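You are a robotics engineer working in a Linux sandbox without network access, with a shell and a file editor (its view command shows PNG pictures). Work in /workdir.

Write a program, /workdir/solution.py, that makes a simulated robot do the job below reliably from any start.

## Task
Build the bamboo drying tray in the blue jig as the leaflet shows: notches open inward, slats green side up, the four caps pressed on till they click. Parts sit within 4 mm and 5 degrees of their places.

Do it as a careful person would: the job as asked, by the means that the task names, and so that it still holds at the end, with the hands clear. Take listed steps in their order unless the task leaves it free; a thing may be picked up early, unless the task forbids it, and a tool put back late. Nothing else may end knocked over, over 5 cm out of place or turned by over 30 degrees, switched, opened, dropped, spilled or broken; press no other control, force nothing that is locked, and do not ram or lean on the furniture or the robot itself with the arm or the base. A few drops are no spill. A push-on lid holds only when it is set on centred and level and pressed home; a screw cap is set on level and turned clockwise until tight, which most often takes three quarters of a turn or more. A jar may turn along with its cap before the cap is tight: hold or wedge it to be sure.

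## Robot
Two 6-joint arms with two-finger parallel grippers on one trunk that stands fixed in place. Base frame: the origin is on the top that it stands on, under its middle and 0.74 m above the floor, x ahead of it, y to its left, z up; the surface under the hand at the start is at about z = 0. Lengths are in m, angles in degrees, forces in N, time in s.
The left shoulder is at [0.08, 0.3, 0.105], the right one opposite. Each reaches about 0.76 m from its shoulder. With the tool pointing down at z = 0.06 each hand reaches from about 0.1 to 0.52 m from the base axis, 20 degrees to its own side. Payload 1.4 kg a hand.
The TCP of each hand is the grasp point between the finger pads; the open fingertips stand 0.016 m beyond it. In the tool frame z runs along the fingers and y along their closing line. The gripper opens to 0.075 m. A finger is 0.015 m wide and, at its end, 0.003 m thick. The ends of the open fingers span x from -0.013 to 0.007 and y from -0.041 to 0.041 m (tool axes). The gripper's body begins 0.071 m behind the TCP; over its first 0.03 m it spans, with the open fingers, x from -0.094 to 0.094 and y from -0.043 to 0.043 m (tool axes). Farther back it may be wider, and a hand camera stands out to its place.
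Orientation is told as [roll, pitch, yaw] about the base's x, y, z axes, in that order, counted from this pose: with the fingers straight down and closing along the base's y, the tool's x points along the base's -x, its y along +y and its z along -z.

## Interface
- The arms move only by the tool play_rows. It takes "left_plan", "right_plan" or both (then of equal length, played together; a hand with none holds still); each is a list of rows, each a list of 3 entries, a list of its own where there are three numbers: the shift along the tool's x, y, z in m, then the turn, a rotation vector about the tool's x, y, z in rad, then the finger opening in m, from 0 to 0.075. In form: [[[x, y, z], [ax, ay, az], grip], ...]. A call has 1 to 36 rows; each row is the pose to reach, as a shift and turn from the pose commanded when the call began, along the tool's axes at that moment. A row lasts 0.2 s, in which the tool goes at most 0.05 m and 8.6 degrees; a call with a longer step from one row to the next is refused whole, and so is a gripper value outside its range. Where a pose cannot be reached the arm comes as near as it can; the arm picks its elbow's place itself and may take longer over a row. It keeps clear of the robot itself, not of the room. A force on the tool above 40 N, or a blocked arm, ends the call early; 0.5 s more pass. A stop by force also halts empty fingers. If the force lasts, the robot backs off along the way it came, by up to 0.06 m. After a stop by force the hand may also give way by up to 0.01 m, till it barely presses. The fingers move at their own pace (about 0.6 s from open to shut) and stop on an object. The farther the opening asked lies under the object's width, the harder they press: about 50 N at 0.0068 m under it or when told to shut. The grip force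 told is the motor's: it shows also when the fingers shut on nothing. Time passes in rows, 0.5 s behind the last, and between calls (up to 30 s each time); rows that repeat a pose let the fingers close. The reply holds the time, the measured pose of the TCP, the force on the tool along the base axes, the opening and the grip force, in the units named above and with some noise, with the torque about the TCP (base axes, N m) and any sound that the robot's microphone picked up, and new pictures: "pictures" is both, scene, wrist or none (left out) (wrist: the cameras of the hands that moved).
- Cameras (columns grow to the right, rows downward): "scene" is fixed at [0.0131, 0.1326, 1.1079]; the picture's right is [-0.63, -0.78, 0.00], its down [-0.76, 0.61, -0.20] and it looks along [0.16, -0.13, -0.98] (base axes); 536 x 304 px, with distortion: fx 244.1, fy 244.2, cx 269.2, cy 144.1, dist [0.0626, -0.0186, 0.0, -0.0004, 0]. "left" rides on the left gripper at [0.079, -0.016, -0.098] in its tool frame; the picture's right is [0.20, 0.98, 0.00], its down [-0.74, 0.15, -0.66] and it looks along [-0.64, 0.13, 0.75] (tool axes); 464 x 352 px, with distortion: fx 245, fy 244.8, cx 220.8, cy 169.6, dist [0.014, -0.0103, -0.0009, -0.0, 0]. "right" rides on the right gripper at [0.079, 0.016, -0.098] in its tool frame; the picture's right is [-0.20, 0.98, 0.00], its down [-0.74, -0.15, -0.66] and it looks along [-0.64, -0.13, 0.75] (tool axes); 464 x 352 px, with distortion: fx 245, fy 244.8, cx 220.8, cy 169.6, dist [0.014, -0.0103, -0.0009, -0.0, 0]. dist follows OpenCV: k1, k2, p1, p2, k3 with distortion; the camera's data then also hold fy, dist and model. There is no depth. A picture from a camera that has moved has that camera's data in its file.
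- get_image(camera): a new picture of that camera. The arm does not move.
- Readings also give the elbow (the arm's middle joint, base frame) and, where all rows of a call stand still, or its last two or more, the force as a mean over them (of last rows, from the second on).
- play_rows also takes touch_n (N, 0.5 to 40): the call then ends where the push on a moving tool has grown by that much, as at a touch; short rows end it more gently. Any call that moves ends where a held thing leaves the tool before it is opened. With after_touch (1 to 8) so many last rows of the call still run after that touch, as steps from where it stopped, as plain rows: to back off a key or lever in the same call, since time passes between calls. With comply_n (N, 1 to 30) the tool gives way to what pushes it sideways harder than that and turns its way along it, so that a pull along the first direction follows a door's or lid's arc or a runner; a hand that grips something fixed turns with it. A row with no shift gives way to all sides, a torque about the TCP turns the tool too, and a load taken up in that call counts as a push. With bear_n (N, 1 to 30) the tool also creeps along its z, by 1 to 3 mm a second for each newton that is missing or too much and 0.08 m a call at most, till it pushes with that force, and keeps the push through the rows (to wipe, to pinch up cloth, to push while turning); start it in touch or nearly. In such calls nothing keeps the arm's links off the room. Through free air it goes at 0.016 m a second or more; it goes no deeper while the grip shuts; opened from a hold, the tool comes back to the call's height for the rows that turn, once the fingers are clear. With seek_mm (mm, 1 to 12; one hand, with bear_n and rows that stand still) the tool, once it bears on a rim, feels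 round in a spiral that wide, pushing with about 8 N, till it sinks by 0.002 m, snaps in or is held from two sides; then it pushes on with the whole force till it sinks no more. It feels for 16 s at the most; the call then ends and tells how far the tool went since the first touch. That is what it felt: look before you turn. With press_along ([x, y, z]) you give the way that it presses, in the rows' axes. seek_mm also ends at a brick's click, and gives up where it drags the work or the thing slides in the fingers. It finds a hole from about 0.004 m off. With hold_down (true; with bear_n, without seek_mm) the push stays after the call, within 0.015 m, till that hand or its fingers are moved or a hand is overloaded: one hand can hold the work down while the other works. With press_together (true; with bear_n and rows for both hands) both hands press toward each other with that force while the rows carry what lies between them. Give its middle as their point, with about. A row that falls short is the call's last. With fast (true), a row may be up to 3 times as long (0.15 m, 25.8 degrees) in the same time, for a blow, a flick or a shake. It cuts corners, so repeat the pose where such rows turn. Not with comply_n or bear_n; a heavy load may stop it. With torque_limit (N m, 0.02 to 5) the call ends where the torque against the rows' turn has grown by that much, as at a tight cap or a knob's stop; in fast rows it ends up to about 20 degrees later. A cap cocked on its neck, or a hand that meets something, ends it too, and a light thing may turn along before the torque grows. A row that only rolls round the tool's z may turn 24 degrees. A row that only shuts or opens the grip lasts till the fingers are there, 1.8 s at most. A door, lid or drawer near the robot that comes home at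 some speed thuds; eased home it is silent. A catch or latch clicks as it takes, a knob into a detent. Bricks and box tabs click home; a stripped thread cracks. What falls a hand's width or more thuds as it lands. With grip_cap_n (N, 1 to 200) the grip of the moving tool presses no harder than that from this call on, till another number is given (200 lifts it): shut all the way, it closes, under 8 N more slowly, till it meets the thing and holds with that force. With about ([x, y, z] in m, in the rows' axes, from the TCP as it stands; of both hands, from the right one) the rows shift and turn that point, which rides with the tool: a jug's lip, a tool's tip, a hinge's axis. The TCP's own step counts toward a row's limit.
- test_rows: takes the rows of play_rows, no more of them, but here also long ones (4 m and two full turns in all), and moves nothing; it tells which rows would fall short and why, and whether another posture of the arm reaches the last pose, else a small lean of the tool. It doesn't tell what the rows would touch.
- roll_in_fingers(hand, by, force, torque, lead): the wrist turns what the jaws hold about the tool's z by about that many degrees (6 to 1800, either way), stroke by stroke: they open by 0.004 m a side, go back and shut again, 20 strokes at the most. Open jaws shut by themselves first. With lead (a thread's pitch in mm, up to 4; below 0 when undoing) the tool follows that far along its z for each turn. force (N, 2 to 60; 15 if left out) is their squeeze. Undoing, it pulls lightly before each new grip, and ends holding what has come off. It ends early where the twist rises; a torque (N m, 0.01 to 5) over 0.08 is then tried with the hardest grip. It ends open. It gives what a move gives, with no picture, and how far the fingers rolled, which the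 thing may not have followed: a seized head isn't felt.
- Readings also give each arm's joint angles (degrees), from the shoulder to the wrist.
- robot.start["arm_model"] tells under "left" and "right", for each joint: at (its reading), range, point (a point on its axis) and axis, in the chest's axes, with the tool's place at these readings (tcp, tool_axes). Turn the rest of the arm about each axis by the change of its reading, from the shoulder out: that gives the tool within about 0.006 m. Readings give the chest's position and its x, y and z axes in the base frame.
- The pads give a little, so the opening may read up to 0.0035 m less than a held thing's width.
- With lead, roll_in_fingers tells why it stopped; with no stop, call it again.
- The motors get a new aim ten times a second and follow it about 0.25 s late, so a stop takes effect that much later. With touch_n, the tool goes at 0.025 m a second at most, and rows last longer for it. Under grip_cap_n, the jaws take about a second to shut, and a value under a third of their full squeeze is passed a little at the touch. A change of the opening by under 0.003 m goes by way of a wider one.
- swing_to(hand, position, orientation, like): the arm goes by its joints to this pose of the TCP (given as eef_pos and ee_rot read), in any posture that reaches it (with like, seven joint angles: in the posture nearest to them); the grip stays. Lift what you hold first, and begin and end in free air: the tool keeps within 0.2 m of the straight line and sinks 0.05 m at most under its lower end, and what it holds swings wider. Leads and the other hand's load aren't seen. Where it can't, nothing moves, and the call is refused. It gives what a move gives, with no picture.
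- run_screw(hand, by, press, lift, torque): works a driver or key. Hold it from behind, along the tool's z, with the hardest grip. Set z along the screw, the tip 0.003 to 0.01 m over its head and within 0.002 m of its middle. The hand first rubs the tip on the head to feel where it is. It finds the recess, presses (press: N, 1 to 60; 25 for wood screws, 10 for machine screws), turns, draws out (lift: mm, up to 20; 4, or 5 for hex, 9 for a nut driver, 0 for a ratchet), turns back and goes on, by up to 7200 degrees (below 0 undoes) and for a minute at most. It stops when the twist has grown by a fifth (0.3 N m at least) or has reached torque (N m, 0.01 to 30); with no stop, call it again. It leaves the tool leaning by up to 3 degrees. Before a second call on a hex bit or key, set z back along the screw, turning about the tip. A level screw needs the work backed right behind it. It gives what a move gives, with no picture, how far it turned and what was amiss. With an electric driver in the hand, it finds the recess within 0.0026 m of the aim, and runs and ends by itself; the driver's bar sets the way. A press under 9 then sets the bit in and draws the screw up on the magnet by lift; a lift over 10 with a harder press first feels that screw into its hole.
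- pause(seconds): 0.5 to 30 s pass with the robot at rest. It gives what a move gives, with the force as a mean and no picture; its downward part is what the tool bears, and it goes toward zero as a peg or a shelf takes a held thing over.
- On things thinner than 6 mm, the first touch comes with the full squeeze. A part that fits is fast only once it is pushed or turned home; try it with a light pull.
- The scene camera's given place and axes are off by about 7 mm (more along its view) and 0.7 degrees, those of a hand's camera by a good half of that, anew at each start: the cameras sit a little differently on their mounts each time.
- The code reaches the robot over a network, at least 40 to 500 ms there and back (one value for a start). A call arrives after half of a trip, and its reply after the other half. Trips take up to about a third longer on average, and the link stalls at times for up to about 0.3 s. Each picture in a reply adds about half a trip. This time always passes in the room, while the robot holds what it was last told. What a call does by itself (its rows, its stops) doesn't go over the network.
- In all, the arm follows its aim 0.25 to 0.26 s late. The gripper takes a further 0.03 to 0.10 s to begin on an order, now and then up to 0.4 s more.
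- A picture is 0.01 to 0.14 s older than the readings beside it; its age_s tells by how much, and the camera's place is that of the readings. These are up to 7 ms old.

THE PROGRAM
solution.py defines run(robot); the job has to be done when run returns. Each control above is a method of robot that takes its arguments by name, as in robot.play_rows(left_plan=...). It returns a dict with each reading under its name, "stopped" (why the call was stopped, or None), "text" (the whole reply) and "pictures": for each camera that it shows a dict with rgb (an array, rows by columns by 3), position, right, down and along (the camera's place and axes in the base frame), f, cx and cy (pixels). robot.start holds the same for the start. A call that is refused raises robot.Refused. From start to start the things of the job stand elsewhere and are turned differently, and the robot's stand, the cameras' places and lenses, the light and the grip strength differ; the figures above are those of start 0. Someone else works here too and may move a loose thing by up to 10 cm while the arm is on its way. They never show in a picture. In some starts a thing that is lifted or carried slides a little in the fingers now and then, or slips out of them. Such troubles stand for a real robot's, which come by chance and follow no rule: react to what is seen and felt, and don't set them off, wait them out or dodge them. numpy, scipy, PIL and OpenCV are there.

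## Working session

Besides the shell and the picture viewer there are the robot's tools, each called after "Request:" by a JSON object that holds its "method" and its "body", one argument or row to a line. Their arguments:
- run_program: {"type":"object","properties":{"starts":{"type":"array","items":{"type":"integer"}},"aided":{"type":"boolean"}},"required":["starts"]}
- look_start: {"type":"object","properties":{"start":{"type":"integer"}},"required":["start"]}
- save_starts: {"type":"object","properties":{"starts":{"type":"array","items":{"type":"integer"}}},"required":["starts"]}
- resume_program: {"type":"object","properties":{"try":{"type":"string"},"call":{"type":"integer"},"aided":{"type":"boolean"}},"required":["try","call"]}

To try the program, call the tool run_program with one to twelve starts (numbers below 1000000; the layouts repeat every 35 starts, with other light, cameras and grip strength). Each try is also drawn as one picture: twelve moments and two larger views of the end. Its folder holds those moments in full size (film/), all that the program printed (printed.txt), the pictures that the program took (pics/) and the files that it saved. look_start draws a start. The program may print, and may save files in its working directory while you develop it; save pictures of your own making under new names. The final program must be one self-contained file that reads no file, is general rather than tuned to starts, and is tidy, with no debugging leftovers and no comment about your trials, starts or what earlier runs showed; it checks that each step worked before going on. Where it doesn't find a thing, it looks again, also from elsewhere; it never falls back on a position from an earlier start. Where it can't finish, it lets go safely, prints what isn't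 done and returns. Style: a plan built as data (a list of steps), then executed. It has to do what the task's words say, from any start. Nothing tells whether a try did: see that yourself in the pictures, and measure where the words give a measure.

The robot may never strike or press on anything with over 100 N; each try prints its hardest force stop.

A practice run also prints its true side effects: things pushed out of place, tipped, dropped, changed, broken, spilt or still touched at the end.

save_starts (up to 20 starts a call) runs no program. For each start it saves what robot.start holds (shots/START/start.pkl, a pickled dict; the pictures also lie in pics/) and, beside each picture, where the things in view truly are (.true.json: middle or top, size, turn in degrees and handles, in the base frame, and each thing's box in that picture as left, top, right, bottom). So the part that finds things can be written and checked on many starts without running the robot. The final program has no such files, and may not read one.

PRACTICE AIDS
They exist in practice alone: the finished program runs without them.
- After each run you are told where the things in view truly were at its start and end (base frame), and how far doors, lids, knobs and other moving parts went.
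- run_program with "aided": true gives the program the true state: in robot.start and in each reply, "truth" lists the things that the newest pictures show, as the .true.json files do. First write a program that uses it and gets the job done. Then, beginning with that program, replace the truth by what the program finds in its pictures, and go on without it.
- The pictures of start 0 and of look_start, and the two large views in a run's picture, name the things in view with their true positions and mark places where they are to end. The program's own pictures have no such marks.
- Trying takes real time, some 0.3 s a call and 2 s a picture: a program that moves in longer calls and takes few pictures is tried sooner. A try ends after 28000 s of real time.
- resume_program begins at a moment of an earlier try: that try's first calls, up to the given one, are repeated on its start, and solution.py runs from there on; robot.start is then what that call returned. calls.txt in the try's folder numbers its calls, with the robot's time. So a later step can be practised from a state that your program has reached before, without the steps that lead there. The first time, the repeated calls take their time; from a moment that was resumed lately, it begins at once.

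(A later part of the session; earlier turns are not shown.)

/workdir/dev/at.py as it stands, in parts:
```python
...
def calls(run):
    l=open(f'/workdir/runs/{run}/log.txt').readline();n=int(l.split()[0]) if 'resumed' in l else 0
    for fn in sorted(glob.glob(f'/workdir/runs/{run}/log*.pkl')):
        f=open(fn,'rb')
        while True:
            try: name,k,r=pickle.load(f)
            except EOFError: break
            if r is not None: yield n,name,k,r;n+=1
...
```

```bash
cd /workdir/dev; cat > k5.py <<'E'
"""k5.py RUN : every change of a loose thing's true place that happens while it is not held"""
import sys,glob,os
from at import calls
import numpy as np
for d in sorted(glob.glob(f'/workdir/runs/{sys.argv[1]}*')):
    run=os.path.basename(d);last=None;out=[]
    for n,name,k,r in calls(run):
        for t in r.get('truth') or []:
            if 'cap' in t['name']:
                p=np.array(t['centre'])
                if last is not None and (np.linalg.norm(p-last[1])>.004 or t['tilt']!=last[2]) and p[2]<.015 and last[1][2]<.015: out.append(f"{last[0]}->{n} {last[1]}->{p} t{t['tilt']}")
                last=n,p,t['tilt']
    print(run,*out,sep='\n   ')
E
python3 k5.py 019; python3 k5.py 017; awk '$1>=519 && $1<=640' ../runs/019_start52/log.txt | grep -E "cost|PRINT|laid|ends|FOUND" -B0 | cut -c1-200
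```

```text
019_start36
   415->416 [0.172 0.053 0.01 ]->[0.172 0.053 0.01 ] t0
019_start39
   387->388 [ 0.561 -0.006  0.01 ]->[ 0.561 -0.007  0.01 ] t2
019_start40
   446->447 [0.475 0.104 0.01 ]->[0.475 0.105 0.01 ] t1
019_start42
019_start44
019_start46
   226->227 [ 0.6  -0.22  0.01]->[ 0.466 -0.288  0.01 ] t0
   245->246 [ 0.466 -0.288  0.01 ]->[ 0.448 -0.302  0.01 ] t0
   406->407 [ 0.448 -0.302  0.01 ]->[ 0.448 -0.302  0.01 ] t1
   407->408 [ 0.448 -0.302  0.01 ]->[ 0.45  -0.3    0.009] t89
   440->441 [ 0.506 -0.353  0.012]->[ 0.506 -0.347  0.01 ] t0
   470->471 [ 0.499 -0.194  0.011]->[ 0.498 -0.196  0.01 ] t0
   482->483 [ 0.509 -0.35   0.009]->[ 0.509 -0.35   0.009] t87
   505->506 [ 0.484 -0.194  0.012]->[ 0.485 -0.2    0.01 ] t0
019_start49
019_start52
019_start57
   1->2 [ 0.603 -0.359  0.01 ]->[ 0.602 -0.054  0.01 ] t0
   2->3 [ 0.602 -0.054  0.01 ]->[ 0.603 -0.359  0.01 ] t0
019_start59
   3->3 [ 0.624 -0.365  0.01 ]->[ 0.548 -0.363  0.01 ] t0
   3->4 [ 0.548 -0.363  0.01 ]->[ 0.624 -0.365  0.01 ] t0
   4->4 [ 0.624 -0.365  0.01 ]->[ 0.548 -0.363  0.01 ] t0
   4->5 [ 0.548 -0.363  0.01 ]->[ 0.624 -0.365  0.01 ] t0
   5->5 [ 0.624 -0.365  0.01 ]->[ 0.548 -0.363  0.01 ] t0
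   5->6 [ 0.548 -0.363  0.01 ]->[ 0.624 -0.365  0.01 ] t0
   6->6 [ 0.624 -0.365  0.01 ]->[ 0.548 -0.363  0.01 ] t0
   6->7 [ 0.548 -0.363  0.01 ]->[ 0.624 -0.365  0.01 ] t0
   9->10 [ 0.624 -0.365  0.01 ]->[ 0.52 -0.2   0.01] t0
   16->17 [ 0.52 -0.2   0.01]->[ 0.624 -0.365  0.01 ] t0
   19->20 [ 0.624 -0.365  0.01 ]->[ 0.52 -0.2   0.01] t0
   32->39 [ 0.52 -0.2   0.01]->[ 0.624 -0.365  0.01 ] t0
   72->73 [ 0.624 -0.365  0.01 ]->[ 0.52 -0.2   0.01] t0
   74->75 [ 0.52 -0.2   0.01]->[ 0.624 -0.365  0.01 ] t0
   79->80 [ 0.624 -0.365  0.01 ]->[ 0.548 -0.363  0.01 ] t0
   93->94 [ 0.548 -0.363  0.01 ]->[ 0.624 -0.365  0.01 ] t0
   95->96 [ 0.624 -0.365  0.01 ]->[ 0.548 -0.363  0.01 ] t0
   106->107 [ 0.548 -0.363  0.01 ]->[ 0.624 -0.365  0.01 ] t0
   107->107 [ 0.624 -0.365  0.01 ]->[ 0.548 -0.363  0.01 ] t0
   107->108 [ 0.548 -0.363  0.01 ]->[ 0.624 -0.365  0.01 ] t0
   108->108 [ 0.624 -0.365  0.01 ]->[ 0.548 -0.363  0.01 ] t0
   108->109 [ 0.548 -0.363  0.01 ]->[ 0.624 -0.365  0.01 ] t0
   109->109 [ 0.624 -0.365  0.01 ]->[ 0.548 -0.363  0.01 ] t0
   109->110 [ 0.548 -0.363  0.01 ]->[ 0.624 -0.365  0.01 ] t0
   110->110 [ 0.624 -0.365  0.01 ]->[ 0.548 -0.363  0.01 ] t0
   110->111 [ 0.548 -0.363  0.01 ]->[ 0.624 -0.365  0.01 ] t0
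   111->111 [ 0.624 -0.365  0.01 ]->[ 0.548 -0.363  0.01 ] t0
   111->112 [ 0.548 -0.363  0.01 ]->[ 0.624 -0.365  0.01 ] t0
   112->112 [ 0.624 -0.365  0.01 ]->[ 0.548 -0.363  0.01 ] t0
   112->113 [ 0.548 -0.363  0.01 ]->[ 0.624 -0.365  0.01 ] t0
   113->113 [ 0.624 -0.365  0.01 ]->[ 0.548 -0.363  0.01 ] t0
   113->114 [ 0.548 -0.363  0.01 ]->[ 0.624 -0.365  0.01 ] t0
   114->114 [ 0.624 -0.365  0.01 ]->[ 0.548 -0.363  0.01 ] t0
   114->115 [ 0.548 -0.363  0.01 ]->[ 0.624 -0.365  0.01 ] t0
   115->115 [ 0.624 -0.365  0.01 ]->[ 0.548 -0.363  0.01 ] t0
   115->116 [ 0.548 -0.363  0.01 ]->[ 0.624 -0.365  0.01 ] t0
   116->116 [ 0.624 -0.365  0.01 ]->[ 0.548 -0.363  0.01 ] t0
   116->117 [ 0.548 -0.363  0.01 ]->[ 0.624 -0.365  0.01 ] t0
   117->117 [ 0.624 -0.365  0.01 ]->[ 0.548 -0.363  0.01 ] t0
   117->118 [ 0.548 -0.363  0.01 ]->[ 0.624 -0.365  0.01 ] t0
   118->118 [ 0.624 -0.365  0.01 ]->[ 0.548 -0.363  0.01 ] t0
   118->119 [ 0.548 -0.363  0.01 ]->[ 0.624 -0.365  0.01 ] t0
   119->119 [ 0.624 -0.365  0.01 ]->[ 0.548 -0.363  0.01 ] t0
   119->120 [ 0.548 -0.363  0.01 ]->[ 0.624 -0.365  0.01 ] t0
   120->120 [ 0.624 -0.365  0.01 ]->[ 0.548 -0.363  0.01 ] t0
   120->121 [ 0.548 -0.363  0.01 ]->[ 0.624 -0.365  0.01 ] t0
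   121->121 [ 0.624 -0.365  0.01 ]->[ 0.548 -0.363  0.01 ] t0
   121->122 [ 0.548 -0.363  0.01 ]->[ 0.624 -0.365  0.01 ] t0
   122->122 [ 0.624 -0.365  0.01 ]->[ 0.548 -0.363  0.01 ] t0
   122->123 [ 0.548 -0.363  0.01 ]->[ 0.624 -0.365  0.01 ] t0
   123->123 [ 0.624 -0.365  0.01 ]->[ 0.548 -0.363  0.01 ] t0
   123->124 [ 0.548 -0.363  0.01 ]->[ 0.624 -0.365  0.01 ] t0
   124->125 [ 0.624 -0.365  0.01 ]->[ 0.548 -0.363  0.01 ] t0
   127->128 [ 0.548 -0.363  0.01 ]->[ 0.624 -0.365  0.01 ] t0
   128->129 [ 0.624 -0.365  0.01 ]->[ 0.548 -0.363  0.01 ] t0
   134->135 [ 0.548 -0.363  0.01 ]->[ 0.624 -0.365  0.01 ] t0
   136->137 [ 0.624 -0.365  0.01 ]->[ 0.548 -0.363  0.01 ] t0
   158->159 [ 0.548 -0.363  0.01 ]->[ 0.624 -0.365  0.01 ] t0
   165->166 [ 0.624 -0.365  0.01 ]->[ 0.548 -0.363  0.01 ] t0
   171->172 [ 0.548 -0.363  0.01 ]->[ 0.624 -0.365  0.01 ] t0
   182->183 [ 0.624 -0.365  0.01 ]->[ 0.548 -0.363  0.01 ] t0
   187->188 [ 0.548 -0.363  0.01 ]->[ 0.624 -0.365  0.01 ] t0
   198->198 [ 0.624 -0.365  0.01 ]->[ 0.548 -0.363  0.01 ] t0
   198->199 [ 0.548 -0.363  0.01 ]->[ 0.624 -0.365  0.01 ] t0
   199->199 [ 0.624 -0.365  0.01 ]->[ 0.548 -0.363  0.01 ] t0
   199->200 [ 0.548 -0.363  0.01 ]->[ 0.624 -0.365  0.01 ] t0
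   200->200 [ 0.624 -0.365  0.01 ]->[ 0.548 -0.363  0.01 ] t0
   200->201 [ 0.548 -0.363  0.01 ]->[ 0.624 -0.365  0.01 ] t0
   201->201 [ 0.624 -0.365  0.01 ]->[ 0.548 -0.363  0.01 ] t0
   201->202 [ 0.548 -0.363  0.01 ]->[ 0.624 -0.365  0.01 ] t0
   202->202 [ 0.624 -0.365  0.01 ]->[ 0.548 -0.363  0.01 ] t0
   202->203 [ 0.548 -0.363  0.01 ]->[ 0.624 -0.365  0.01 ] t0
   203->203 [ 0.624 -0.365  0.01 ]->[ 0.548 -0.363  0.01 ] t0
   203->204 [ 0.548 -0.363  0.01 ]->[ 0.624 -0.365  0.01 ] t0
   204->204 [ 0.624 -0.365  0.01 ]->[ 0.548 -0.363  0.01 ] t0
   204->205 [ 0.548 -0.363  0.01 ]->[ 0.624 -0.365  0.01 ] t0
   205->205 [ 0.624 -0.365  0.01 ]->[ 0.548 -0.363  0.01 ] t0
   205->206 [ 0.548 -0.363  0.01 ]->[ 0.624 -0.365  0.01 ] t0
   206->206 [ 0.624 -0.365  0.01 ]->[ 0.548 -0.363  0.01 ] t0
   206->207 [ 0.548 -0.363  0.01 ]->[ 0.624 -0.365  0.01 ] t0
   207->207 [ 0.624 -0.365  0.01 ]->[ 0.548 -0.363  0.01 ] t0
   207->208 [ 0.548 -0.363  0.01 ]->[ 0.624 -0.365  0.01 ] t0
   208->208 [ 0.624 -0.365  0.01 ]->[ 0.548 -0.363  0.01 ] t0
   208->209 [ 0.548 -0.363  0.01 ]->[ 0.624 -0.365  0.01 ] t0
   209->209 [ 0.624 -0.365  0.01 ]->[ 0.548 -0.363  0.01 ] t0
   209->210 [ 0.548 -0.363  0.01 ]->[ 0.624 -0.365  0.01 ] t0
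   210->210 [ 0.624 -0.365  0.01 ]->[ 0.548 -0.363  0.01 ] t0
   210->211 [ 0.548 -0.363  0.01 ]->[ 0.624 -0.365  0.01 ] t0
   211->211 [ 0.624 -0.365  0.01 ]->[ 0.548 -0.363  0.01 ] t0
   211->212 [ 0.548 -0.363  0.01 ]->[ 0.624 -0.365  0.01 ] t0
   212->212 [ 0.624 -0.365  0.01 ]->[ 0.548 -0.363  0.01 ] t0
   212->213 [ 0.548 -0.363  0.01 ]->[ 0.624 -0.365  0.01 ] t0
   213->213 [ 0.624 -0.365  0.01 ]->[ 0.548 -0.363  0.01 ] t0
   213->214 [ 0.548 -0.363  0.01 ]->[ 0.624 -0.365  0.01 ] t0
   214->214 [ 0.624 -0.365  0.01 ]->[ 0.548 -0.363  0.01 ] t0
   214->215 [ 0.548 -0.363  0.01 ]->[ 0.624 -0.365  0.01 ] t0
   215->215 [ 0.624 -0.365  0.01 ]->[ 0.548 -0.363  0.01 ] t0
   215->216 [ 0.548 -0.363  0.01 ]->[ 0.624 -0.365  0.01 ] t0
   216->216 [ 0.624 -0.365  0.01 ]->[ 0.548 -0.363  0.01 ] t0
   216->217 [ 0.548 -0.363  0.01 ]->[ 0.624 -0.365  0.01 ] t0
   217->217 [ 0.624 -0.365  0.01 ]->[ 0.548 -0.363  0.01 ] t0
   217->218 [ 0.548 -0.363  0.01 ]->[ 0.624 -0.365  0.01 ] t0
   224->224 [ 0.624 -0.365  0.01 ]->[ 0.548 -0.363  0.01 ] t0
   224->225 [ 0.548 -0.363  0.01 ]->[ 0.624 -0.365  0.01 ] t0
   225->225 [ 0.624 -0.365  0.01 ]->[ 0.548 -0.363  0.01 ] t0
   225->226 [ 0.548 -0.363  0.01 ]->[ 0.624 -0.365  0.01 ] t0
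   226->226 [ 0.624 -0.365  0.01 ]->[ 0.548 -0.363  0.01 ] t0
   226->227 [ 0.548 -0.363  0.01 ]->[ 0.624 -0.365  0.01 ] t0
   227->227 [ 0.624 -0.365  0.01 ]->[ 0.548 -0.363  0.01 ] t0
   227->228 [ 0.548 -0.363  0.01 ]->[ 0.624 -0.365  0.01 ] t0
   228->228 [ 0.624 -0.365  0.01 ]->[ 0.548 -0.363  0.01 ] t0
   228->229 [ 0.548 -0.363  0.01 ]->[ 0.624 -0.365  0.01 ] t0
   229->229 [ 0.624 -0.365  0.01 ]->[ 0.548 -0.363  0.01 ] t0
   229->230 [ 0.548 -0.363  0.01 ]->[ 0.624 -0.365  0.01 ] t0
   230->230 [ 0.624 -0.365  0.01 ]->[ 0.548 -0.363  0.01 ] t0
   230->231 [ 0.548 -0.363  0.01 ]->[ 0.624 -0.365  0.01 ] t0
   231->231 [ 0.624 -0.365  0.01 ]->[ 0.548 -0.363  0.01 ] t0
   231->232 [ 0.548 -0.363  0.01 ]->[ 0.624 -0.365  0.01 ] t0
   232->232 [ 0.624 -0.365  0.01 ]->[ 0.548 -0.363  0.01 ] t0
   232->233 [ 0.548 -0.363  0.01 ]->[ 0.624 -0.365  0.01 ] t0
   233->233 [ 0.624 -0.365  0.01 ]->[ 0.548 -0.363  0.01 ] t0
   233->234 [ 0.548 -0.363  0.01 ]->[ 0.624 -0.365  0.01 ] t0
   234->234 [ 0.624 -0.365  0.01 ]->[ 0.548 -0.363  0.01 ] t0
   234->235 [ 0.548 -0.363  0.01 ]->[ 0.624 -0.365  0.01 ] t0
   235->235 [ 0.624 -0.365  0.01 ]->[ 0.548 -0.363  0.01 ] t0
   235->236 [ 0.548 -0.363  0.01 ]->[ 0.624 -0.365  0.01 ] t0
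   236->236 [ 0.624 -0.365  0.01 ]->[ 0.548 -0.363  0.01 ] t0
   236->237 [ 0.548 -0.363  0.01 ]->[ 0.624 -0.365  0.01 ] t0
   237->237 [ 0.624 -0.365  0.01 ]->[ 0.548 -0.363  0.01 ] t0
   237->238 [ 0.548 -0.363  0.01 ]->[ 0.624 -0.365  0.01 ] t0
   238->238 [ 0.624 -0.365  0.01 ]->[ 0.548 -0.363  0.01 ] t0
   238->239 [ 0.548 -0.363  0.01 ]->[ 0.624 -0.365  0.01 ] t0
   239->239 [ 0.624 -0.365  0.01 ]->[ 0.548 -0.363  0.01 ] t0
   239->240 [ 0.548 -0.363  0.01 ]->[ 0.624 -0.365  0.01 ] t0
   240->240 [ 0.624 -0.365  0.01 ]->[ 0.548 -0.363  0.01 ] t0
   240->241 [ 0.548 -0.363  0.01 ]->[ 0.624 -0.365  0.01 ] t0
   241->241 [ 0.624 -0.365  0.01 ]->[ 0.548 -0.363  0.01 ] t0
   241->242 [ 0.548 -0.363  0.01 ]->[ 0.624 -0.365  0.01 ] t0
   242->242 [ 0.624 -0.365  0.01 ]->[ 0.548 -0.363  0.01 ] t0
   242->243 [ 0.548 -0.363  0.01 ]->[ 0.624 -0.365  0.01 ] t0
   243->243 [ 0.624 -0.365  0.01 ]->[ 0.548 -0.363  0.01 ] t0
   243->244 [ 0.548 -0.363  0.01 ]->[ 0.624 -0.365  0.01 ] t0
   244->244 [ 0.624 -0.365  0.01 ]->[ 0.548 -0.363  0.01 ] t0
   244->245 [ 0.548 -0.363  0.01 ]->[ 0.624 -0.365  0.01 ] t0
   245->245 [ 0.624 -0.365  0.01 ]->[ 0.548 -0.363  0.01 ] t0
   245->246 [ 0.548 -0.363  0.01 ]->[ 0.624 -0.365  0.01 ] t0
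   246->246 [ 0.624 -0.365  0.01 ]->[ 0.548 -0.363  0.01 ] t0
   246->247 [ 0.548 -0.363  0.01 ]->[ 0.624 -0.365  0.01 ] t0
   247->247 [ 0.624 -0.365  0.01 ]->[ 0.548 -0.363  0.01 ] t0
   247->248 [ 0.548 -0.363  0.01 ]->[ 0.624 -0.365  0.01 ] t0
   272->272 [ 0.624 -0.365  0.01 ]->[ 0.548 -0.363  0.01 ] t0
   272->273 [ 0.548 -0.363  0.01 ]->[ 0.624 -0.365  0.01 ] t0
   273->273 [ 0.624 -0.365  0.01 ]->[ 0.548 -0.363  0.01 ] t0
   273->274 [ 0.548 -0.363  0.01 ]->[ 0.624 -0.365  0.01 ] t0
   274->274 [ 0.624 -0.365  0.01 ]->[ 0.548 -0.363  0.01 ] t0
   274->275 [ 0.548 -0.363  0.01 ]->[ 0.624 -0.365  0.01 ] t0
   275->275 [ 0.624 -0.365  0.01 ]->[ 0.548 -0.363  0.01 ] t0
   275->276 [ 0.548 -0.363  0.01 ]->[ 0.624 -0.365  0.01 ] t0
   276->276 [ 0.624 -0.365  0.01 ]->[ 0.548 -0.363  0.01 ] t0
   276->277 [ 0.548 -0.363  0.01 ]->[ 0.624 -0.365  0.01 ] t0
   277->277 [ 0.624 -0.365  0.01 ]->[ 0.548 -0.363  0.01 ] t0
   277->278 [ 0.548 -0.363  0.01 ]->[ 0.624 -0.365  0.01 ] t0
   278->278 [ 0.624 -0.365  0.01 ]->[ 0.548 -0.363  0.01 ] t0
   278->279 [ 0.548 -0.363  0.01 ]->[ 0.624 -0.365  0.01 ] t0
   302->304 [ 0.624 -0.365  0.01 ]->[ 0.548 -0.363  0.01 ] t0
   304->305 [ 0.548 -0.363  0.01 ]->[ 0.624 -0.365  0.01 ] t0
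   309->310 [ 0.624 -0.365  0.01 ]->[ 0.52 -0.2   0.01] t0
   316->317 [ 0.52 -0.2   0.01]->[ 0.624 -0.365  0.01 ] t0
   318->319 [ 0.624 -0.365  0.01 ]->[ 0.537 -0.412  0.01 ] t0
   322->333 [ 0.537 -0.412  0.01 ]->[ 0.548 -0.363  0.01 ] t0
   333->334 [ 0.548 -0.363  0.01 ]->[ 0.52 -0.2   0.01] t0
   334->337 [ 0.52 -0.2   0.01]->[ 0.537 -0.412  0.01 ] t0
   338->342 [ 0.537 -0.412  0.01 ]->[ 0.52 -0.2   0.01] t0
   343->344 [ 0.52 -0.2   0.01]->[ 0.624 -0.365  0.01 ] t0
   397->398 [ 0.624 -0.365  0.01 ]->[ 0.519 -0.2    0.01 ] t0
   413->414 [ 0.624 -0.365  0.01 ]->[ 0.624 -0.364  0.01 ] t1
019_start66
   25->25 [ 0.701 -0.495  0.01 ]->[ 0.573 -0.389  0.01 ] t0
   25->26 [ 0.573 -0.389  0.01 ]->[ 0.701 -0.495  0.01 ] t0
   28->28 [ 0.701 -0.495  0.01 ]->[ 0.573 -0.389  0.01 ] t0
   28->29 [ 0.573 -0.389  0.01 ]->[ 0.701 -0.495  0.01 ] t0
   207->207 [ 0.701 -0.495  0.01 ]->[ 0.573 -0.389  0.01 ] t0
   207->208 [ 0.573 -0.389  0.01 ]->[ 0.701 -0.495  0.01 ] t0
   208->208 [ 0.701 -0.495  0.01 ]->[ 0.573 -0.389  0.01 ] t0
   208->209 [ 0.573 -0.389  0.01 ]->[ 0.701 -0.495  0.01 ] t0
   209->209 [ 0.701 -0.495  0.01 ]->[ 0.573 -0.389  0.01 ] t0
   209->210 [ 0.573 -0.389  0.01 ]->[ 0.701 -0.495  0.01 ] t0
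   210->210 [ 0.701 -0.495  0.01 ]->[ 0.573 -0.389  0.01 ] t0
   210->211 [ 0.573 -0.389  0.01 ]->[ 0.701 -0.495  0.01 ] t0
   400->401 [0.36  0.157 0.01 ]->[0.36  0.157 0.01 ] t0
019_start69
   392->393 [ 0.488 -0.059  0.01 ]->[ 0.488 -0.059  0.011] t1
017_start35
   24->24 [ 0.434 -0.2    0.01 ]->[ 0.396 -0.035  0.01 ] t0
   24->25 [ 0.396 -0.035  0.01 ]->[ 0.434 -0.2    0.01 ] t0
   26->26 [ 0.434 -0.2    0.01 ]->[ 0.396 -0.035  0.01 ] t0
   26->27 [ 0.396 -0.035  0.01 ]->[ 0.434 -0.2    0.01 ] t0
   27->27 [ 0.434 -0.2    0.01 ]->[ 0.396 -0.035  0.01 ] t0
   27->28 [ 0.396 -0.035  0.01 ]->[ 0.434 -0.2    0.01 ] t0
   29->29 [ 0.434 -0.2    0.01 ]->[ 0.396 -0.035  0.01 ] t0
   29->30 [ 0.396 -0.035  0.01 ]->[ 0.434 -0.2    0.01 ] t0
   30->30 [ 0.434 -0.2    0.01 ]->[ 0.396 -0.035  0.01 ] t0
   30->31 [ 0.396 -0.035  0.01 ]->[ 0.434 -0.2    0.01 ] t0
   31->31 [ 0.434 -0.2    0.01 ]->[ 0.396 -0.035  0.01 ] t0
   31->32 [ 0.396 -0.035  0.01 ]->[ 0.434 -0.2    0.01 ] t0
   32->32 [ 0.434 -0.2    0.01 ]->[ 0.396 -0.035  0.01 ] t0
   32->33 [ 0.396 -0.035  0.01 ]->[ 0.434 -0.2    0.01 ] t0
   33->33 [ 0.434 -0.2    0.01 ]->[ 0.396 -0.035  0.01 ] t0
   33->34 [ 0.396 -0.035  0.01 ]->[ 0.434 -0.2    0.01 ] t0
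   34->34 [ 0.434 -0.2    0.01 ]->[ 0.396 -0.035  0.01 ] t0
   34->35 [ 0.396 -0.035  0.01 ]->[ 0.434 -0.2    0.01 ] t0
   35->35 [ 0.434 -0.2    0.01 ]->[ 0.396 -0.035  0.01 ] t0
   35->36 [ 0.396 -0.035  0.01 ]->[ 0.434 -0.2    0.01 ] t0
   36->36 [ 0.434 -0.2    0.01 ]->[ 0.396 -0.035  0.01 ] t0
   36->37 [ 0.396 -0.035  0.01 ]->[ 0.434 -0.2    0.01 ] t0
   37->37 [ 0.434 -0.2    0.01 ]->[ 0.396 -0.035  0.01 ] t0
   37->38 [ 0.396 -0.035  0.01 ]->[ 0.434 -0.2    0.01 ] t0
   38->38 [ 0.434 -0.2    0.01 ]->[ 0.396 -0.035  0.01 ] t0
   38->39 [ 0.396 -0.035  0.01 ]->[ 0.434 -0.2    0.01 ] t0
   39->39 [ 0.434 -0.2    0.01 ]->[ 0.396 -0.035  0.01 ] t0
   39->40 [ 0.396 -0.035  0.01 ]->[ 0.434 -0.2    0.01 ] t0
   40->40 [ 0.434 -0.2    0.01 ]->[ 0.396 -0.035  0.01 ] t0
   40->41 [ 0.396 -0.035  0.01 ]->[ 0.434 -0.2    0.01 ] t0
   41->41 [ 0.434 -0.2    0.01 ]->[ 0.396 -0.035  0.01 ] t0
   41->42 [ 0.396 -0.035  0.01 ]->[ 0.434 -0.2    0.01 ] t0
   42->42 [ 0.434 -0.2    0.01 ]->[ 0.396 -0.035  0.01 ] t0
   42->43 [ 0.396 -0.035  0.01 ]->[ 0.434 -0.2    0.01 ] t0
   43->43 [ 0.434 -0.2    0.01 ]->[ 0.396 -0.035  0.01 ] t0
   43->44 [ 0.396 -0.035  0.01 ]->[ 0.434 -0.2    0.01 ] t0
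   44->44 [ 0.434 -0.2    0.01 ]->[ 0.396 -0.035  0.01 ] t0
   44->45 [ 0.396 -0.035  0.01 ]->[ 0.434 -0.2    0.01 ] t0
   45->45 [ 0.434 -0.2    0.01 ]->[ 0.396 -0.035  0.01 ] t0
   45->46 [ 0.396 -0.035  0.01 ]->[ 0.434 -0.2    0.01 ] t0
< truncated lines 257-508 >
...[ 0.396 -0.035  0.01 ]->[ 0.434 -0.2    0.01 ] t0
   278->278 [ 0.434 -0.2    0.01 ]->[ 0.396 -0.035  0.01 ] t0
   278->279 [ 0.396 -0.035  0.01 ]->[ 0.434 -0.2    0.01 ] t0
   279->279 [ 0.434 -0.2    0.01 ]->[ 0.396 -0.035  0.01 ] t0
   279->280 [ 0.396 -0.035  0.01 ]->[ 0.434 -0.2    0.01 ] t0
   282->282 [ 0.434 -0.2    0.01 ]->[ 0.396 -0.035  0.01 ] t0
   282->283 [ 0.396 -0.035  0.01 ]->[ 0.434 -0.2    0.01 ] t0
   283->283 [ 0.434 -0.2    0.01 ]->[ 0.396 -0.035  0.01 ] t0
   283->284 [ 0.396 -0.035  0.01 ]->[ 0.434 -0.2    0.01 ] t0
   287->287 [ 0.434 -0.2    0.01 ]->[ 0.396 -0.035  0.01 ] t0
   287->288 [ 0.396 -0.035  0.01 ]->[ 0.434 -0.2    0.01 ] t0
   288->288 [ 0.434 -0.2    0.01 ]->[ 0.396 -0.035  0.01 ] t0
   288->289 [ 0.396 -0.035  0.01 ]->[ 0.434 -0.2    0.01 ] t0
   289->289 [ 0.434 -0.2    0.01 ]->[ 0.396 -0.035  0.01 ] t0
   289->290 [ 0.396 -0.035  0.01 ]->[ 0.434 -0.2    0.01 ] t0
   290->290 [ 0.434 -0.2    0.01 ]->[ 0.396 -0.035  0.01 ] t0
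   290->291 [ 0.396 -0.035  0.01 ]->[ 0.434 -0.2    0.01 ] t0
   291->291 [ 0.434 -0.2    0.01 ]->[ 0.396 -0.035  0.01 ] t0
   291->292 [ 0.396 -0.035  0.01 ]->[ 0.434 -0.2    0.01 ] t0
   292->292 [ 0.434 -0.2    0.01 ]->[ 0.396 -0.035  0.01 ] t0
   292->293 [ 0.396 -0.035  0.01 ]->[ 0.434 -0.2    0.01 ] t0
   293->293 [ 0.434 -0.2    0.01 ]->[ 0.396 -0.035  0.01 ] t0
   293->294 [ 0.396 -0.035  0.01 ]->[ 0.434 -0.2    0.01 ] t0
   295->295 [ 0.434 -0.2    0.01 ]->[ 0.396 -0.035  0.01 ] t0
   295->296 [ 0.396 -0.035  0.01 ]->[ 0.434 -0.2    0.01 ] t0
   296->296 [ 0.434 -0.2    0.01 ]->[ 0.396 -0.035  0.01 ] t0
   296->297 [ 0.396 -0.035  0.01 ]->[ 0.434 -0.2    0.01 ] t0
   297->297 [ 0.434 -0.2    0.01 ]->[ 0.396 -0.035  0.01 ] t0
   297->298 [ 0.396 -0.035  0.01 ]->[ 0.434 -0.2    0.01 ] t0
   298->298 [ 0.434 -0.2    0.01 ]->[ 0.396 -0.035  0.01 ] t0
   298->299 [ 0.396 -0.035  0.01 ]->[ 0.434 -0.2    0.01 ] t0
   299->299 [ 0.434 -0.2    0.01 ]->[ 0.396 -0.035  0.01 ] t0
   299->300 [ 0.396 -0.035  0.01 ]->[ 0.434 -0.2    0.01 ] t0
   300->300 [ 0.434 -0.2    0.01 ]->[ 0.396 -0.035  0.01 ] t0
   300->301 [ 0.396 -0.035  0.01 ]->[ 0.434 -0.2    0.01 ] t0
   301->301 [ 0.434 -0.2    0.01 ]->[ 0.396 -0.035  0.01 ] t0
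   301->302 [ 0.396 -0.035  0.01 ]->[ 0.434 -0.2    0.01 ] t0
   304->304 [ 0.434 -0.2    0.01 ]->[ 0.396 -0.035  0.01 ] t0
   304->305 [ 0.396 -0.035  0.01 ]->[ 0.434 -0.2    0.01 ] t0
   305->305 [ 0.434 -0.2    0.01 ]->[ 0.396 -0.035  0.01 ] t0
   305->306 [ 0.396 -0.035  0.01 ]->[ 0.434 -0.2    0.01 ] t0
   306->306 [ 0.434 -0.2    0.01 ]->[ 0.396 -0.035  0.01 ] t0
   306->307 [ 0.396 -0.035  0.01 ]->[ 0.434 -0.2    0.01 ] t0
   307->307 [ 0.434 -0.2    0.01 ]->[ 0.396 -0.035  0.01 ] t0
   307->308 [ 0.396 -0.035  0.01 ]->[ 0.434 -0.2    0.01 ] t0
   308->308 [ 0.434 -0.2    0.01 ]->[ 0.396 -0.035  0.01 ] t0
   308->309 [ 0.396 -0.035  0.01 ]->[ 0.434 -0.2    0.01 ] t0
   312->312 [ 0.434 -0.2    0.01 ]->[ 0.396 -0.035  0.01 ] t0
   312->313 [ 0.396 -0.035  0.01 ]->[ 0.434 -0.2    0.01 ] t0
   313->313 [ 0.434 -0.2    0.01 ]->[ 0.396 -0.035  0.01 ] t0
   313->314 [ 0.396 -0.035  0.01 ]->[ 0.434 -0.2    0.01 ] t0
   316->316 [ 0.434 -0.2    0.01 ]->[ 0.396 -0.035  0.01 ] t0
   316->317 [ 0.396 -0.035  0.01 ]->[ 0.434 -0.2    0.01 ] t0
   317->317 [ 0.434 -0.2    0.01 ]->[ 0.396 -0.035  0.01 ] t0
   317->318 [ 0.396 -0.035  0.01 ]->[ 0.434 -0.2    0.01 ] t0
   323->323 [ 0.434 -0.2    0.01 ]->[ 0.396 -0.035  0.01 ] t0
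   323->324 [ 0.396 -0.035  0.01 ]->[ 0.434 -0.2    0.01 ] t0
   325->325 [ 0.434 -0.2    0.01 ]->[ 0.396 -0.035  0.01 ] t0
   325->326 [ 0.396 -0.035  0.01 ]->[ 0.434 -0.2    0.01 ] t0
   327->327 [ 0.434 -0.2    0.01 ]->[ 0.396 -0.035  0.01 ] t0
   327->328 [ 0.396 -0.035  0.01 ]->[ 0.434 -0.2    0.01 ] t0
   328->328 [ 0.434 -0.2    0.01 ]->[ 0.396 -0.035  0.01 ] t0
   328->329 [ 0.396 -0.035  0.01 ]->[ 0.434 -0.2    0.01 ] t0
   329->329 [ 0.434 -0.2    0.01 ]->[ 0.396 -0.035  0.01 ] t0
   329->330 [ 0.396 -0.035  0.01 ]->[ 0.434 -0.2    0.01 ] t0
   330->330 [ 0.434 -0.2    0.01 ]->[ 0.396 -0.035  0.01 ] t0
   330->331 [ 0.396 -0.035  0.01 ]->[ 0.434 -0.2    0.01 ] t0
   331->331 [ 0.434 -0.2    0.01 ]->[ 0.396 -0.035  0.01 ] t0
   331->332 [ 0.396 -0.035  0.01 ]->[ 0.434 -0.2    0.01 ] t0
   332->332 [ 0.434 -0.2    0.01 ]->[ 0.396 -0.035  0.01 ] t0
   332->333 [ 0.396 -0.035  0.01 ]->[ 0.434 -0.2    0.01 ] t0
   335->335 [ 0.434 -0.2    0.01 ]->[ 0.396 -0.035  0.01 ] t0
   335->336 [ 0.396 -0.035  0.01 ]->[ 0.434 -0.2    0.01 ] t0
   336->336 [ 0.434 -0.2    0.01 ]->[ 0.396 -0.035  0.01 ] t0
   336->337 [ 0.396 -0.035  0.01 ]->[ 0.434 -0.2    0.01 ] t0
   337->337 [ 0.434 -0.2    0.01 ]->[ 0.396 -0.035  0.01 ] t0
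   337->338 [ 0.396 -0.035  0.01 ]->[ 0.434 -0.2    0.01 ] t0
   338->338 [ 0.434 -0.2    0.01 ]->[ 0.396 -0.035  0.01 ] t0
   338->339 [ 0.396 -0.035  0.01 ]->[ 0.434 -0.2    0.01 ] t0
   339->339 [ 0.434 -0.2    0.01 ]->[ 0.396 -0.035  0.01 ] t0
   339->340 [ 0.396 -0.035  0.01 ]->[ 0.434 -0.2    0.01 ] t0
   340->340 [ 0.434 -0.2    0.01 ]->[ 0.396 -0.035  0.01 ] t0
   340->341 [ 0.396 -0.035  0.01 ]->[ 0.434 -0.2    0.01 ] t0
   343->343 [ 0.434 -0.2    0.01 ]->[ 0.396 -0.035  0.01 ] t0
   343->344 [ 0.396 -0.035  0.01 ]->[ 0.434 -0.2    0.01 ] t0
   344->344 [ 0.434 -0.2    0.01 ]->[ 0.396 -0.035  0.01 ] t0
   344->345 [ 0.396 -0.035  0.01 ]->[ 0.434 -0.2    0.01 ] t0
   345->345 [ 0.434 -0.2    0.01 ]->[ 0.396 -0.035  0.01 ] t0
   345->346 [ 0.396 -0.035  0.01 ]->[ 0.434 -0.2    0.01 ] t0
   346->346 [ 0.434 -0.2    0.01 ]->[ 0.396 -0.035  0.01 ] t0
   346->347 [ 0.396 -0.035  0.01 ]->[ 0.434 -0.2    0.01 ] t0
   347->347 [ 0.434 -0.2    0.01 ]->[ 0.396 -0.035  0.01 ] t0
   347->348 [ 0.396 -0.035  0.01 ]->[ 0.434 -0.2    0.01 ] t0
   348->348 [ 0.434 -0.2    0.01 ]->[ 0.396 -0.035  0.01 ] t0
   348->349 [ 0.396 -0.035  0.01 ]->[ 0.434 -0.2    0.01 ] t0
   349->349 [ 0.434 -0.2    0.01 ]->[ 0.396 -0.035  0.01 ] t0
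   349->350 [ 0.396 -0.035  0.01 ]->[ 0.434 -0.2    0.01 ] t0
   350->350 [ 0.434 -0.2    0.01 ]->[ 0.396 -0.035  0.01 ] t0
   350->351 [ 0.396 -0.035  0.01 ]->[ 0.434 -0.2    0.01 ] t0
   353->353 [ 0.434 -0.2    0.01 ]->[ 0.396 -0.035  0.01 ] t0
   353->354 [ 0.396 -0.035  0.01 ]->[ 0.434 -0.2    0.01 ] t0
   354->354 [ 0.434 -0.2    0.01 ]->[ 0.396 -0.035  0.01 ] t0
   354->355 [ 0.396 -0.035  0.01 ]->[ 0.434 -0.2    0.01 ] t0
   357->357 [ 0.434 -0.2    0.01 ]->[ 0.396 -0.035  0.01 ] t0
   357->358 [ 0.396 -0.035  0.01 ]->[ 0.434 -0.2    0.01 ] t0
   360->360 [ 0.434 -0.2    0.01 ]->[ 0.396 -0.035  0.01 ] t0
   360->361 [ 0.396 -0.035  0.01 ]->[ 0.434 -0.2    0.01 ] t0
   361->361 [ 0.434 -0.2    0.01 ]->[ 0.396 -0.035  0.01 ] t0
   361->362 [ 0.396 -0.035  0.01 ]->[ 0.434 -0.2    0.01 ] t0
   366->366 [ 0.434 -0.2    0.01 ]->[ 0.396 -0.035  0.01 ] t0
   366->367 [ 0.396 -0.035  0.01 ]->[ 0.434 -0.2    0.01 ] t0
   368->368 [ 0.434 -0.2    0.01 ]->[ 0.396 -0.035  0.01 ] t0
   368->369 [ 0.396 -0.035  0.01 ]->[ 0.434 -0.2    0.01 ] t0
   369->369 [ 0.434 -0.2    0.01 ]->[ 0.396 -0.035  0.01 ] t0
   369->370 [ 0.396 -0.035  0.01 ]->[ 0.434 -0.2    0.01 ] t0
   370->370 [ 0.434 -0.2    0.01 ]->[ 0.396 -0.035  0.01 ] t0
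   370->371 [ 0.396 -0.035  0.01 ]->[ 0.434 -0.2    0.01 ] t0
   371->371 [ 0.434 -0.2    0.01 ]->[ 0.396 -0.035  0.01 ] t0
   371->372 [ 0.396 -0.035  0.01 ]->[ 0.434 -0.2    0.01 ] t0
   373->373 [ 0.434 -0.2    0.01 ]->[ 0.396 -0.035  0.01 ] t0
   373->374 [ 0.396 -0.035  0.01 ]->[ 0.434 -0.2    0.01 ] t0
   375->375 [ 0.434 -0.2    0.01 ]->[ 0.396 -0.035  0.01 ] t0
   375->376 [ 0.396 -0.035  0.01 ]->[ 0.434 -0.2    0.01 ] t0
   376->376 [ 0.434 -0.2    0.01 ]->[ 0.396 -0.035  0.01 ] t0
   376->377 [ 0.396 -0.035  0.01 ]->[ 0.434 -0.2    0.01 ] t0
   377->377 [ 0.434 -0.2    0.01 ]->[ 0.396 -0.035  0.01 ] t0
   377->378 [ 0.396 -0.035  0.01 ]->[ 0.434 -0.2    0.01 ] t0
   378->378 [ 0.434 -0.2    0.01 ]->[ 0.396 -0.035  0.01 ] t0
   378->379 [ 0.396 -0.035  0.01 ]->[ 0.434 -0.2    0.01 ] t0
   379->379 [ 0.434 -0.2    0.01 ]->[ 0.396 -0.035  0.01 ] t0
   379->380 [ 0.396 -0.035  0.01 ]->[ 0.434 -0.2    0.01 ] t0
   382->382 [ 0.434 -0.2    0.01 ]->[ 0.396 -0.035  0.01 ] t0
   382->383 [ 0.396 -0.035  0.01 ]->[ 0.434 -0.2    0.01 ] t0
   383->383 [ 0.434 -0.2    0.01 ]->[ 0.396 -0.035  0.01 ] t0
   383->384 [ 0.396 -0.035  0.01 ]->[ 0.434 -0.2    0.01 ] t0
   384->384 [ 0.434 -0.2    0.01 ]->[ 0.396 -0.035  0.01 ] t0
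   384->385 [ 0.396 -0.035  0.01 ]->[ 0.434 -0.2    0.01 ] t0
   385->385 [ 0.434 -0.2    0.01 ]->[ 0.396 -0.035  0.01 ] t0
   385->386 [ 0.396 -0.035  0.01 ]->[ 0.434 -0.2    0.01 ] t0
   386->386 [ 0.434 -0.2    0.01 ]->[ 0.396 -0.035  0.01 ] t0
   386->387 [ 0.396 -0.035  0.01 ]->[ 0.434 -0.2    0.01 ] t0
   387->387 [ 0.434 -0.2    0.01 ]->[ 0.396 -0.035  0.01 ] t0
   387->388 [ 0.396 -0.035  0.01 ]->[ 0.434 -0.2    0.01 ] t0
   391->391 [ 0.434 -0.2    0.01 ]->[ 0.396 -0.035  0.01 ] t0
   391->392 [ 0.396 -0.035  0.01 ]->[ 0.434 -0.2    0.01 ] t0
   392->392 [ 0.434 -0.2    0.01 ]->[ 0.396 -0.035  0.01 ] t0
   392->393 [ 0.396 -0.035  0.01 ]->[ 0.434 -0.2    0.01 ] t0
   397->397 [ 0.434 -0.2    0.01 ]->[ 0.396 -0.035  0.01 ] t0
   397->398 [ 0.396 -0.035  0.01 ]->[ 0.434 -0.2    0.01 ] t0
   430->430 [ 0.434 -0.2    0.01 ]->[ 0.396 -0.035  0.01 ] t0
   430->431 [ 0.396 -0.035  0.01 ]->[ 0.434 -0.2    0.01 ] t0
   431->431 [ 0.434 -0.2    0.01 ]->[ 0.396 -0.035  0.01 ] t0
   431->432 [ 0.396 -0.035  0.01 ]->[ 0.434 -0.2    0.01 ] t0
   449->449 [ 0.434 -0.2    0.01 ]->[ 0.396 -0.035  0.01 ] t0
   449->450 [ 0.396 -0.035  0.01 ]->[ 0.434 -0.2    0.01 ] t0
   450->450 [ 0.434 -0.2    0.01 ]->[ 0.396 -0.035  0.01 ] t0
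   450->451 [ 0.396 -0.035  0.01 ]->[ 0.434 -0.2    0.01 ] t0
   451->451 [ 0.434 -0.2    0.01 ]->[ 0.396 -0.035  0.01 ] t0
   451->452 [ 0.396 -0.035  0.01 ]->[ 0.434 -0.2    0.01 ] t0
   452->452 [ 0.434 -0.2    0.01 ]->[ 0.396 -0.035  0.01 ] t0
   452->453 [ 0.396 -0.035  0.01 ]->[ 0.434 -0.2    0.01 ] t0
   453->453 [ 0.434 -0.2    0.01 ]->[ 0.396 -0.035  0.01 ] t0
   453->454 [ 0.396 -0.035  0.01 ]->[ 0.434 -0.2    0.01 ] t0
   454->454 [ 0.434 -0.2    0.01 ]->[ 0.396 -0.035  0.01 ] t0
   454->455 [ 0.396 -0.035  0.01 ]->[ 0.434 -0.2    0.01 ] t0
017_start38
   425->426 [ 0.596 -0.368  0.01 ]->[ 0.595 -0.368  0.01 ] t1
017_start40
017_start43
017_start45
   541->542 [ 0.292 -0.491  0.01 ]->[ 0.293 -0.491  0.01 ] t0
   546->547 [ 0.293 -0.491  0.01 ]->[ 0.292 -0.491  0.01 ] t1
   553->554 [ 0.4   -0.006  0.011]->[ 0.401 -0.008  0.01 ] t0
   560->561 [ 0.401 -0.008  0.01 ]->[ 0.402 -0.007  0.01 ] t1
   573->574 [ 0.393 -0.003  0.01 ]->[ 0.394 -0.003  0.01 ] t1
017_start48
   480->481 [ 0.54 -0.13  0.01]->[ 0.541 -0.129  0.011] t1
   497->498 [0.485 0.003 0.013]->[ 0.484 -0.001  0.009] t87
   521->522 [ 0.484 -0.001  0.009]->[0.487 0.001 0.012] t87
   527->528 [ 0.512 -0.074  0.014]->[ 0.513 -0.076  0.01 ] t0
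   551->552 [ 0.511 -0.076  0.01 ]->[ 0.51  -0.076  0.01 ] t1
017_start54
   523->524 [ 0.47  -0.288  0.01 ]->[ 0.47  -0.288  0.01 ] t1
017_start55
017_start60
   13->14 [ 0.474 -0.23   0.01 ]->[ 0.569 -0.425  0.01 ] t0
   17->18 [ 0.569 -0.425  0.01 ]->[ 0.474 -0.23   0.01 ] t0
   27->30 [ 0.474 -0.23   0.01 ]->[ 0.599 -0.326  0.01 ] t0
   30->39 [ 0.599 -0.326  0.01 ]->[ 0.474 -0.23   0.01 ] t0
   47->54 [ 0.474 -0.23   0.01 ]->[ 0.569 -0.425  0.01 ] t0
   58->59 [ 0.569 -0.425  0.01 ]->[ 0.474 -0.23   0.01 ] t0
   80->81 [ 0.474 -0.23   0.01 ]->[ 0.599 -0.326  0.01 ] t0
   81->82 [ 0.599 -0.326  0.01 ]->[ 0.595 -0.206  0.01 ] t0
   85->86 [ 0.595 -0.206  0.01 ]->[ 0.474 -0.23   0.01 ] t0
   109->116 [ 0.474 -0.23   0.01 ]->[ 0.599 -0.326  0.01 ] t0
   122->123 [ 0.599 -0.326  0.01 ]->[ 0.474 -0.23   0.01 ] t0
   123->130 [ 0.474 -0.23   0.01 ]->[ 0.599 -0.326  0.01 ] t0
   136->137 [ 0.599 -0.326  0.01 ]->[ 0.474 -0.23   0.01 ] t0
   276->277 [ 0.474 -0.23   0.01 ]->[ 0.599 -0.326  0.01 ] t0
   291->292 [ 0.599 -0.326  0.01 ]->[ 0.474 -0.23   0.01 ] t0
017_start62
 519   2232  3526| fit the cap at x = +0.072, y = +0.132 of the jig: tip right cost 1.3 form 1 tilt 15 at 0.003 opening 0.031 from [ 0.133 -0.16   0.   ]
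--
 521   2243  3536|    ends [0.55 0.59]
 521   2243  3536| PRINT While trying to fit the cap at x = +0.072, y = +0.132 of the jig: the cap lies otherwise than it did
 521   2243  3536| fit the cap at x = +0.072, y = +0.132 of the jig: tip right cost 3.2 form 1 tilt 20 at 0.003 opening 0.031 from [ 0.134 -0.159  0.   ]
--
 523   2253  3546|    ends [0.75 0.6 ]
--
 530   2278  3580|   laid [[4.0, -0.9, 4.2], [3.8, -0.8, 4.1]]
--
 532   2282  3585| PRINT While trying to fit the cap at x = +0.072, y = +0.132 of the jig: the cap has to be looked for where it was laid down
--
 542   2331  3635|   FOUND
--
 547   2364  3666|   FOUND
--
 547   2364  3666| fit the cap at x = +0.072, y = +0.132 of the jig: tip right cost 1.0 form 1 tilt 28 at 0.004 opening 0.031 from [ 0.156 -0.038  0.   ]
--
 549   2376  3676|    ends [0.8  0.57]
--
 556   2401  3708|   laid [[2.3, -0.3, 1.4], [2.1, -0.3, 1.4]]
--
 558   2405  3712| PRINT While trying to fit the cap at x = +0.072, y = +0.132 of the jig: the cap has to be looked for where it was laid down
--
 566   2446  3755|   FOUND
--
 571   2476  3785|   FOUND
--
 571   2476  3785| fit the cap at x = +0.072, y = +0.132 of the jig: tip right cost 1.7 form 1 tilt 15 at 0.003 opening 0.031 from [ 0.154 -0.136  0.   ]
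--
 573   2489  3796|    ends [0.53 0.64]
 573   2489  3796| PRINT While trying to fit the cap at x = +0.072, y = +0.132 of the jig: the cap lies otherwise than it did
 573   2489  3797| fit the cap at x = +0.072, y = +0.132 of the jig: tip right cost 1.0 form 1 tilt 36 at 0.005 opening 0.031 from [ 0.157 -0.136  0.   ]
--
 575   2500  3807|    ends [0.49 0.6 ]
 575   2500  3807| PRINT While trying to fit the cap at x = +0.072, y = +0.132 of the jig: the cap lies otherwise than it did
 575   2500  3807| fit the cap at x = +0.072, y = +0.132 of the jig: tip right cost 2.7 form 1 tilt 15 at 0.003 opening 0.031 from [ 0.156 -0.135  0.   ]
--
 577   2513  3820|    ends [0.55 0.56]
--
 583   2535  3848|   laid [[1.8, -0.1, -0.1], [1.7, 0.0, -0.2]]
--
 585   2539  3852| PRINT While trying to fit the cap at x = +0.072, y = +0.132 of the jig: the cap has to be looked for where it was laid down
--
 594   2579  3903|   FOUND
--
 599   2610  3939|   FOUND
--
 599   2610  3939| fit the cap at x = +0.072, y = +0.132 of the jig: tip right cost 1.0 form 1 tilt 28 at 0.004 opening 0.031 from [ 0.152 -0.048  0.   ]
--
 601   2622  3951|    ends [0.85 0.48]
--
 608   2646  3987|   laid [[3.3, -0.9, 2.7], [3.0, -0.9, 2.6]]
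--
 610   2650  3992| PRINT While trying to fit the cap at x = +0.072, y = +0.132 of the jig: the cap has to be looked for where it was laid down
--
 618   2689  4037|   FOUND
--
 623   2717  4067|   FOUND
--
 623   2717  4068| fit the cap at x = +0.072, y = +0.132 of the jig: fit right cost 0.0 form 0 tilt 10 at 0.000 opening 0.031 from [ 0.155 -0.137  0.   ]
```

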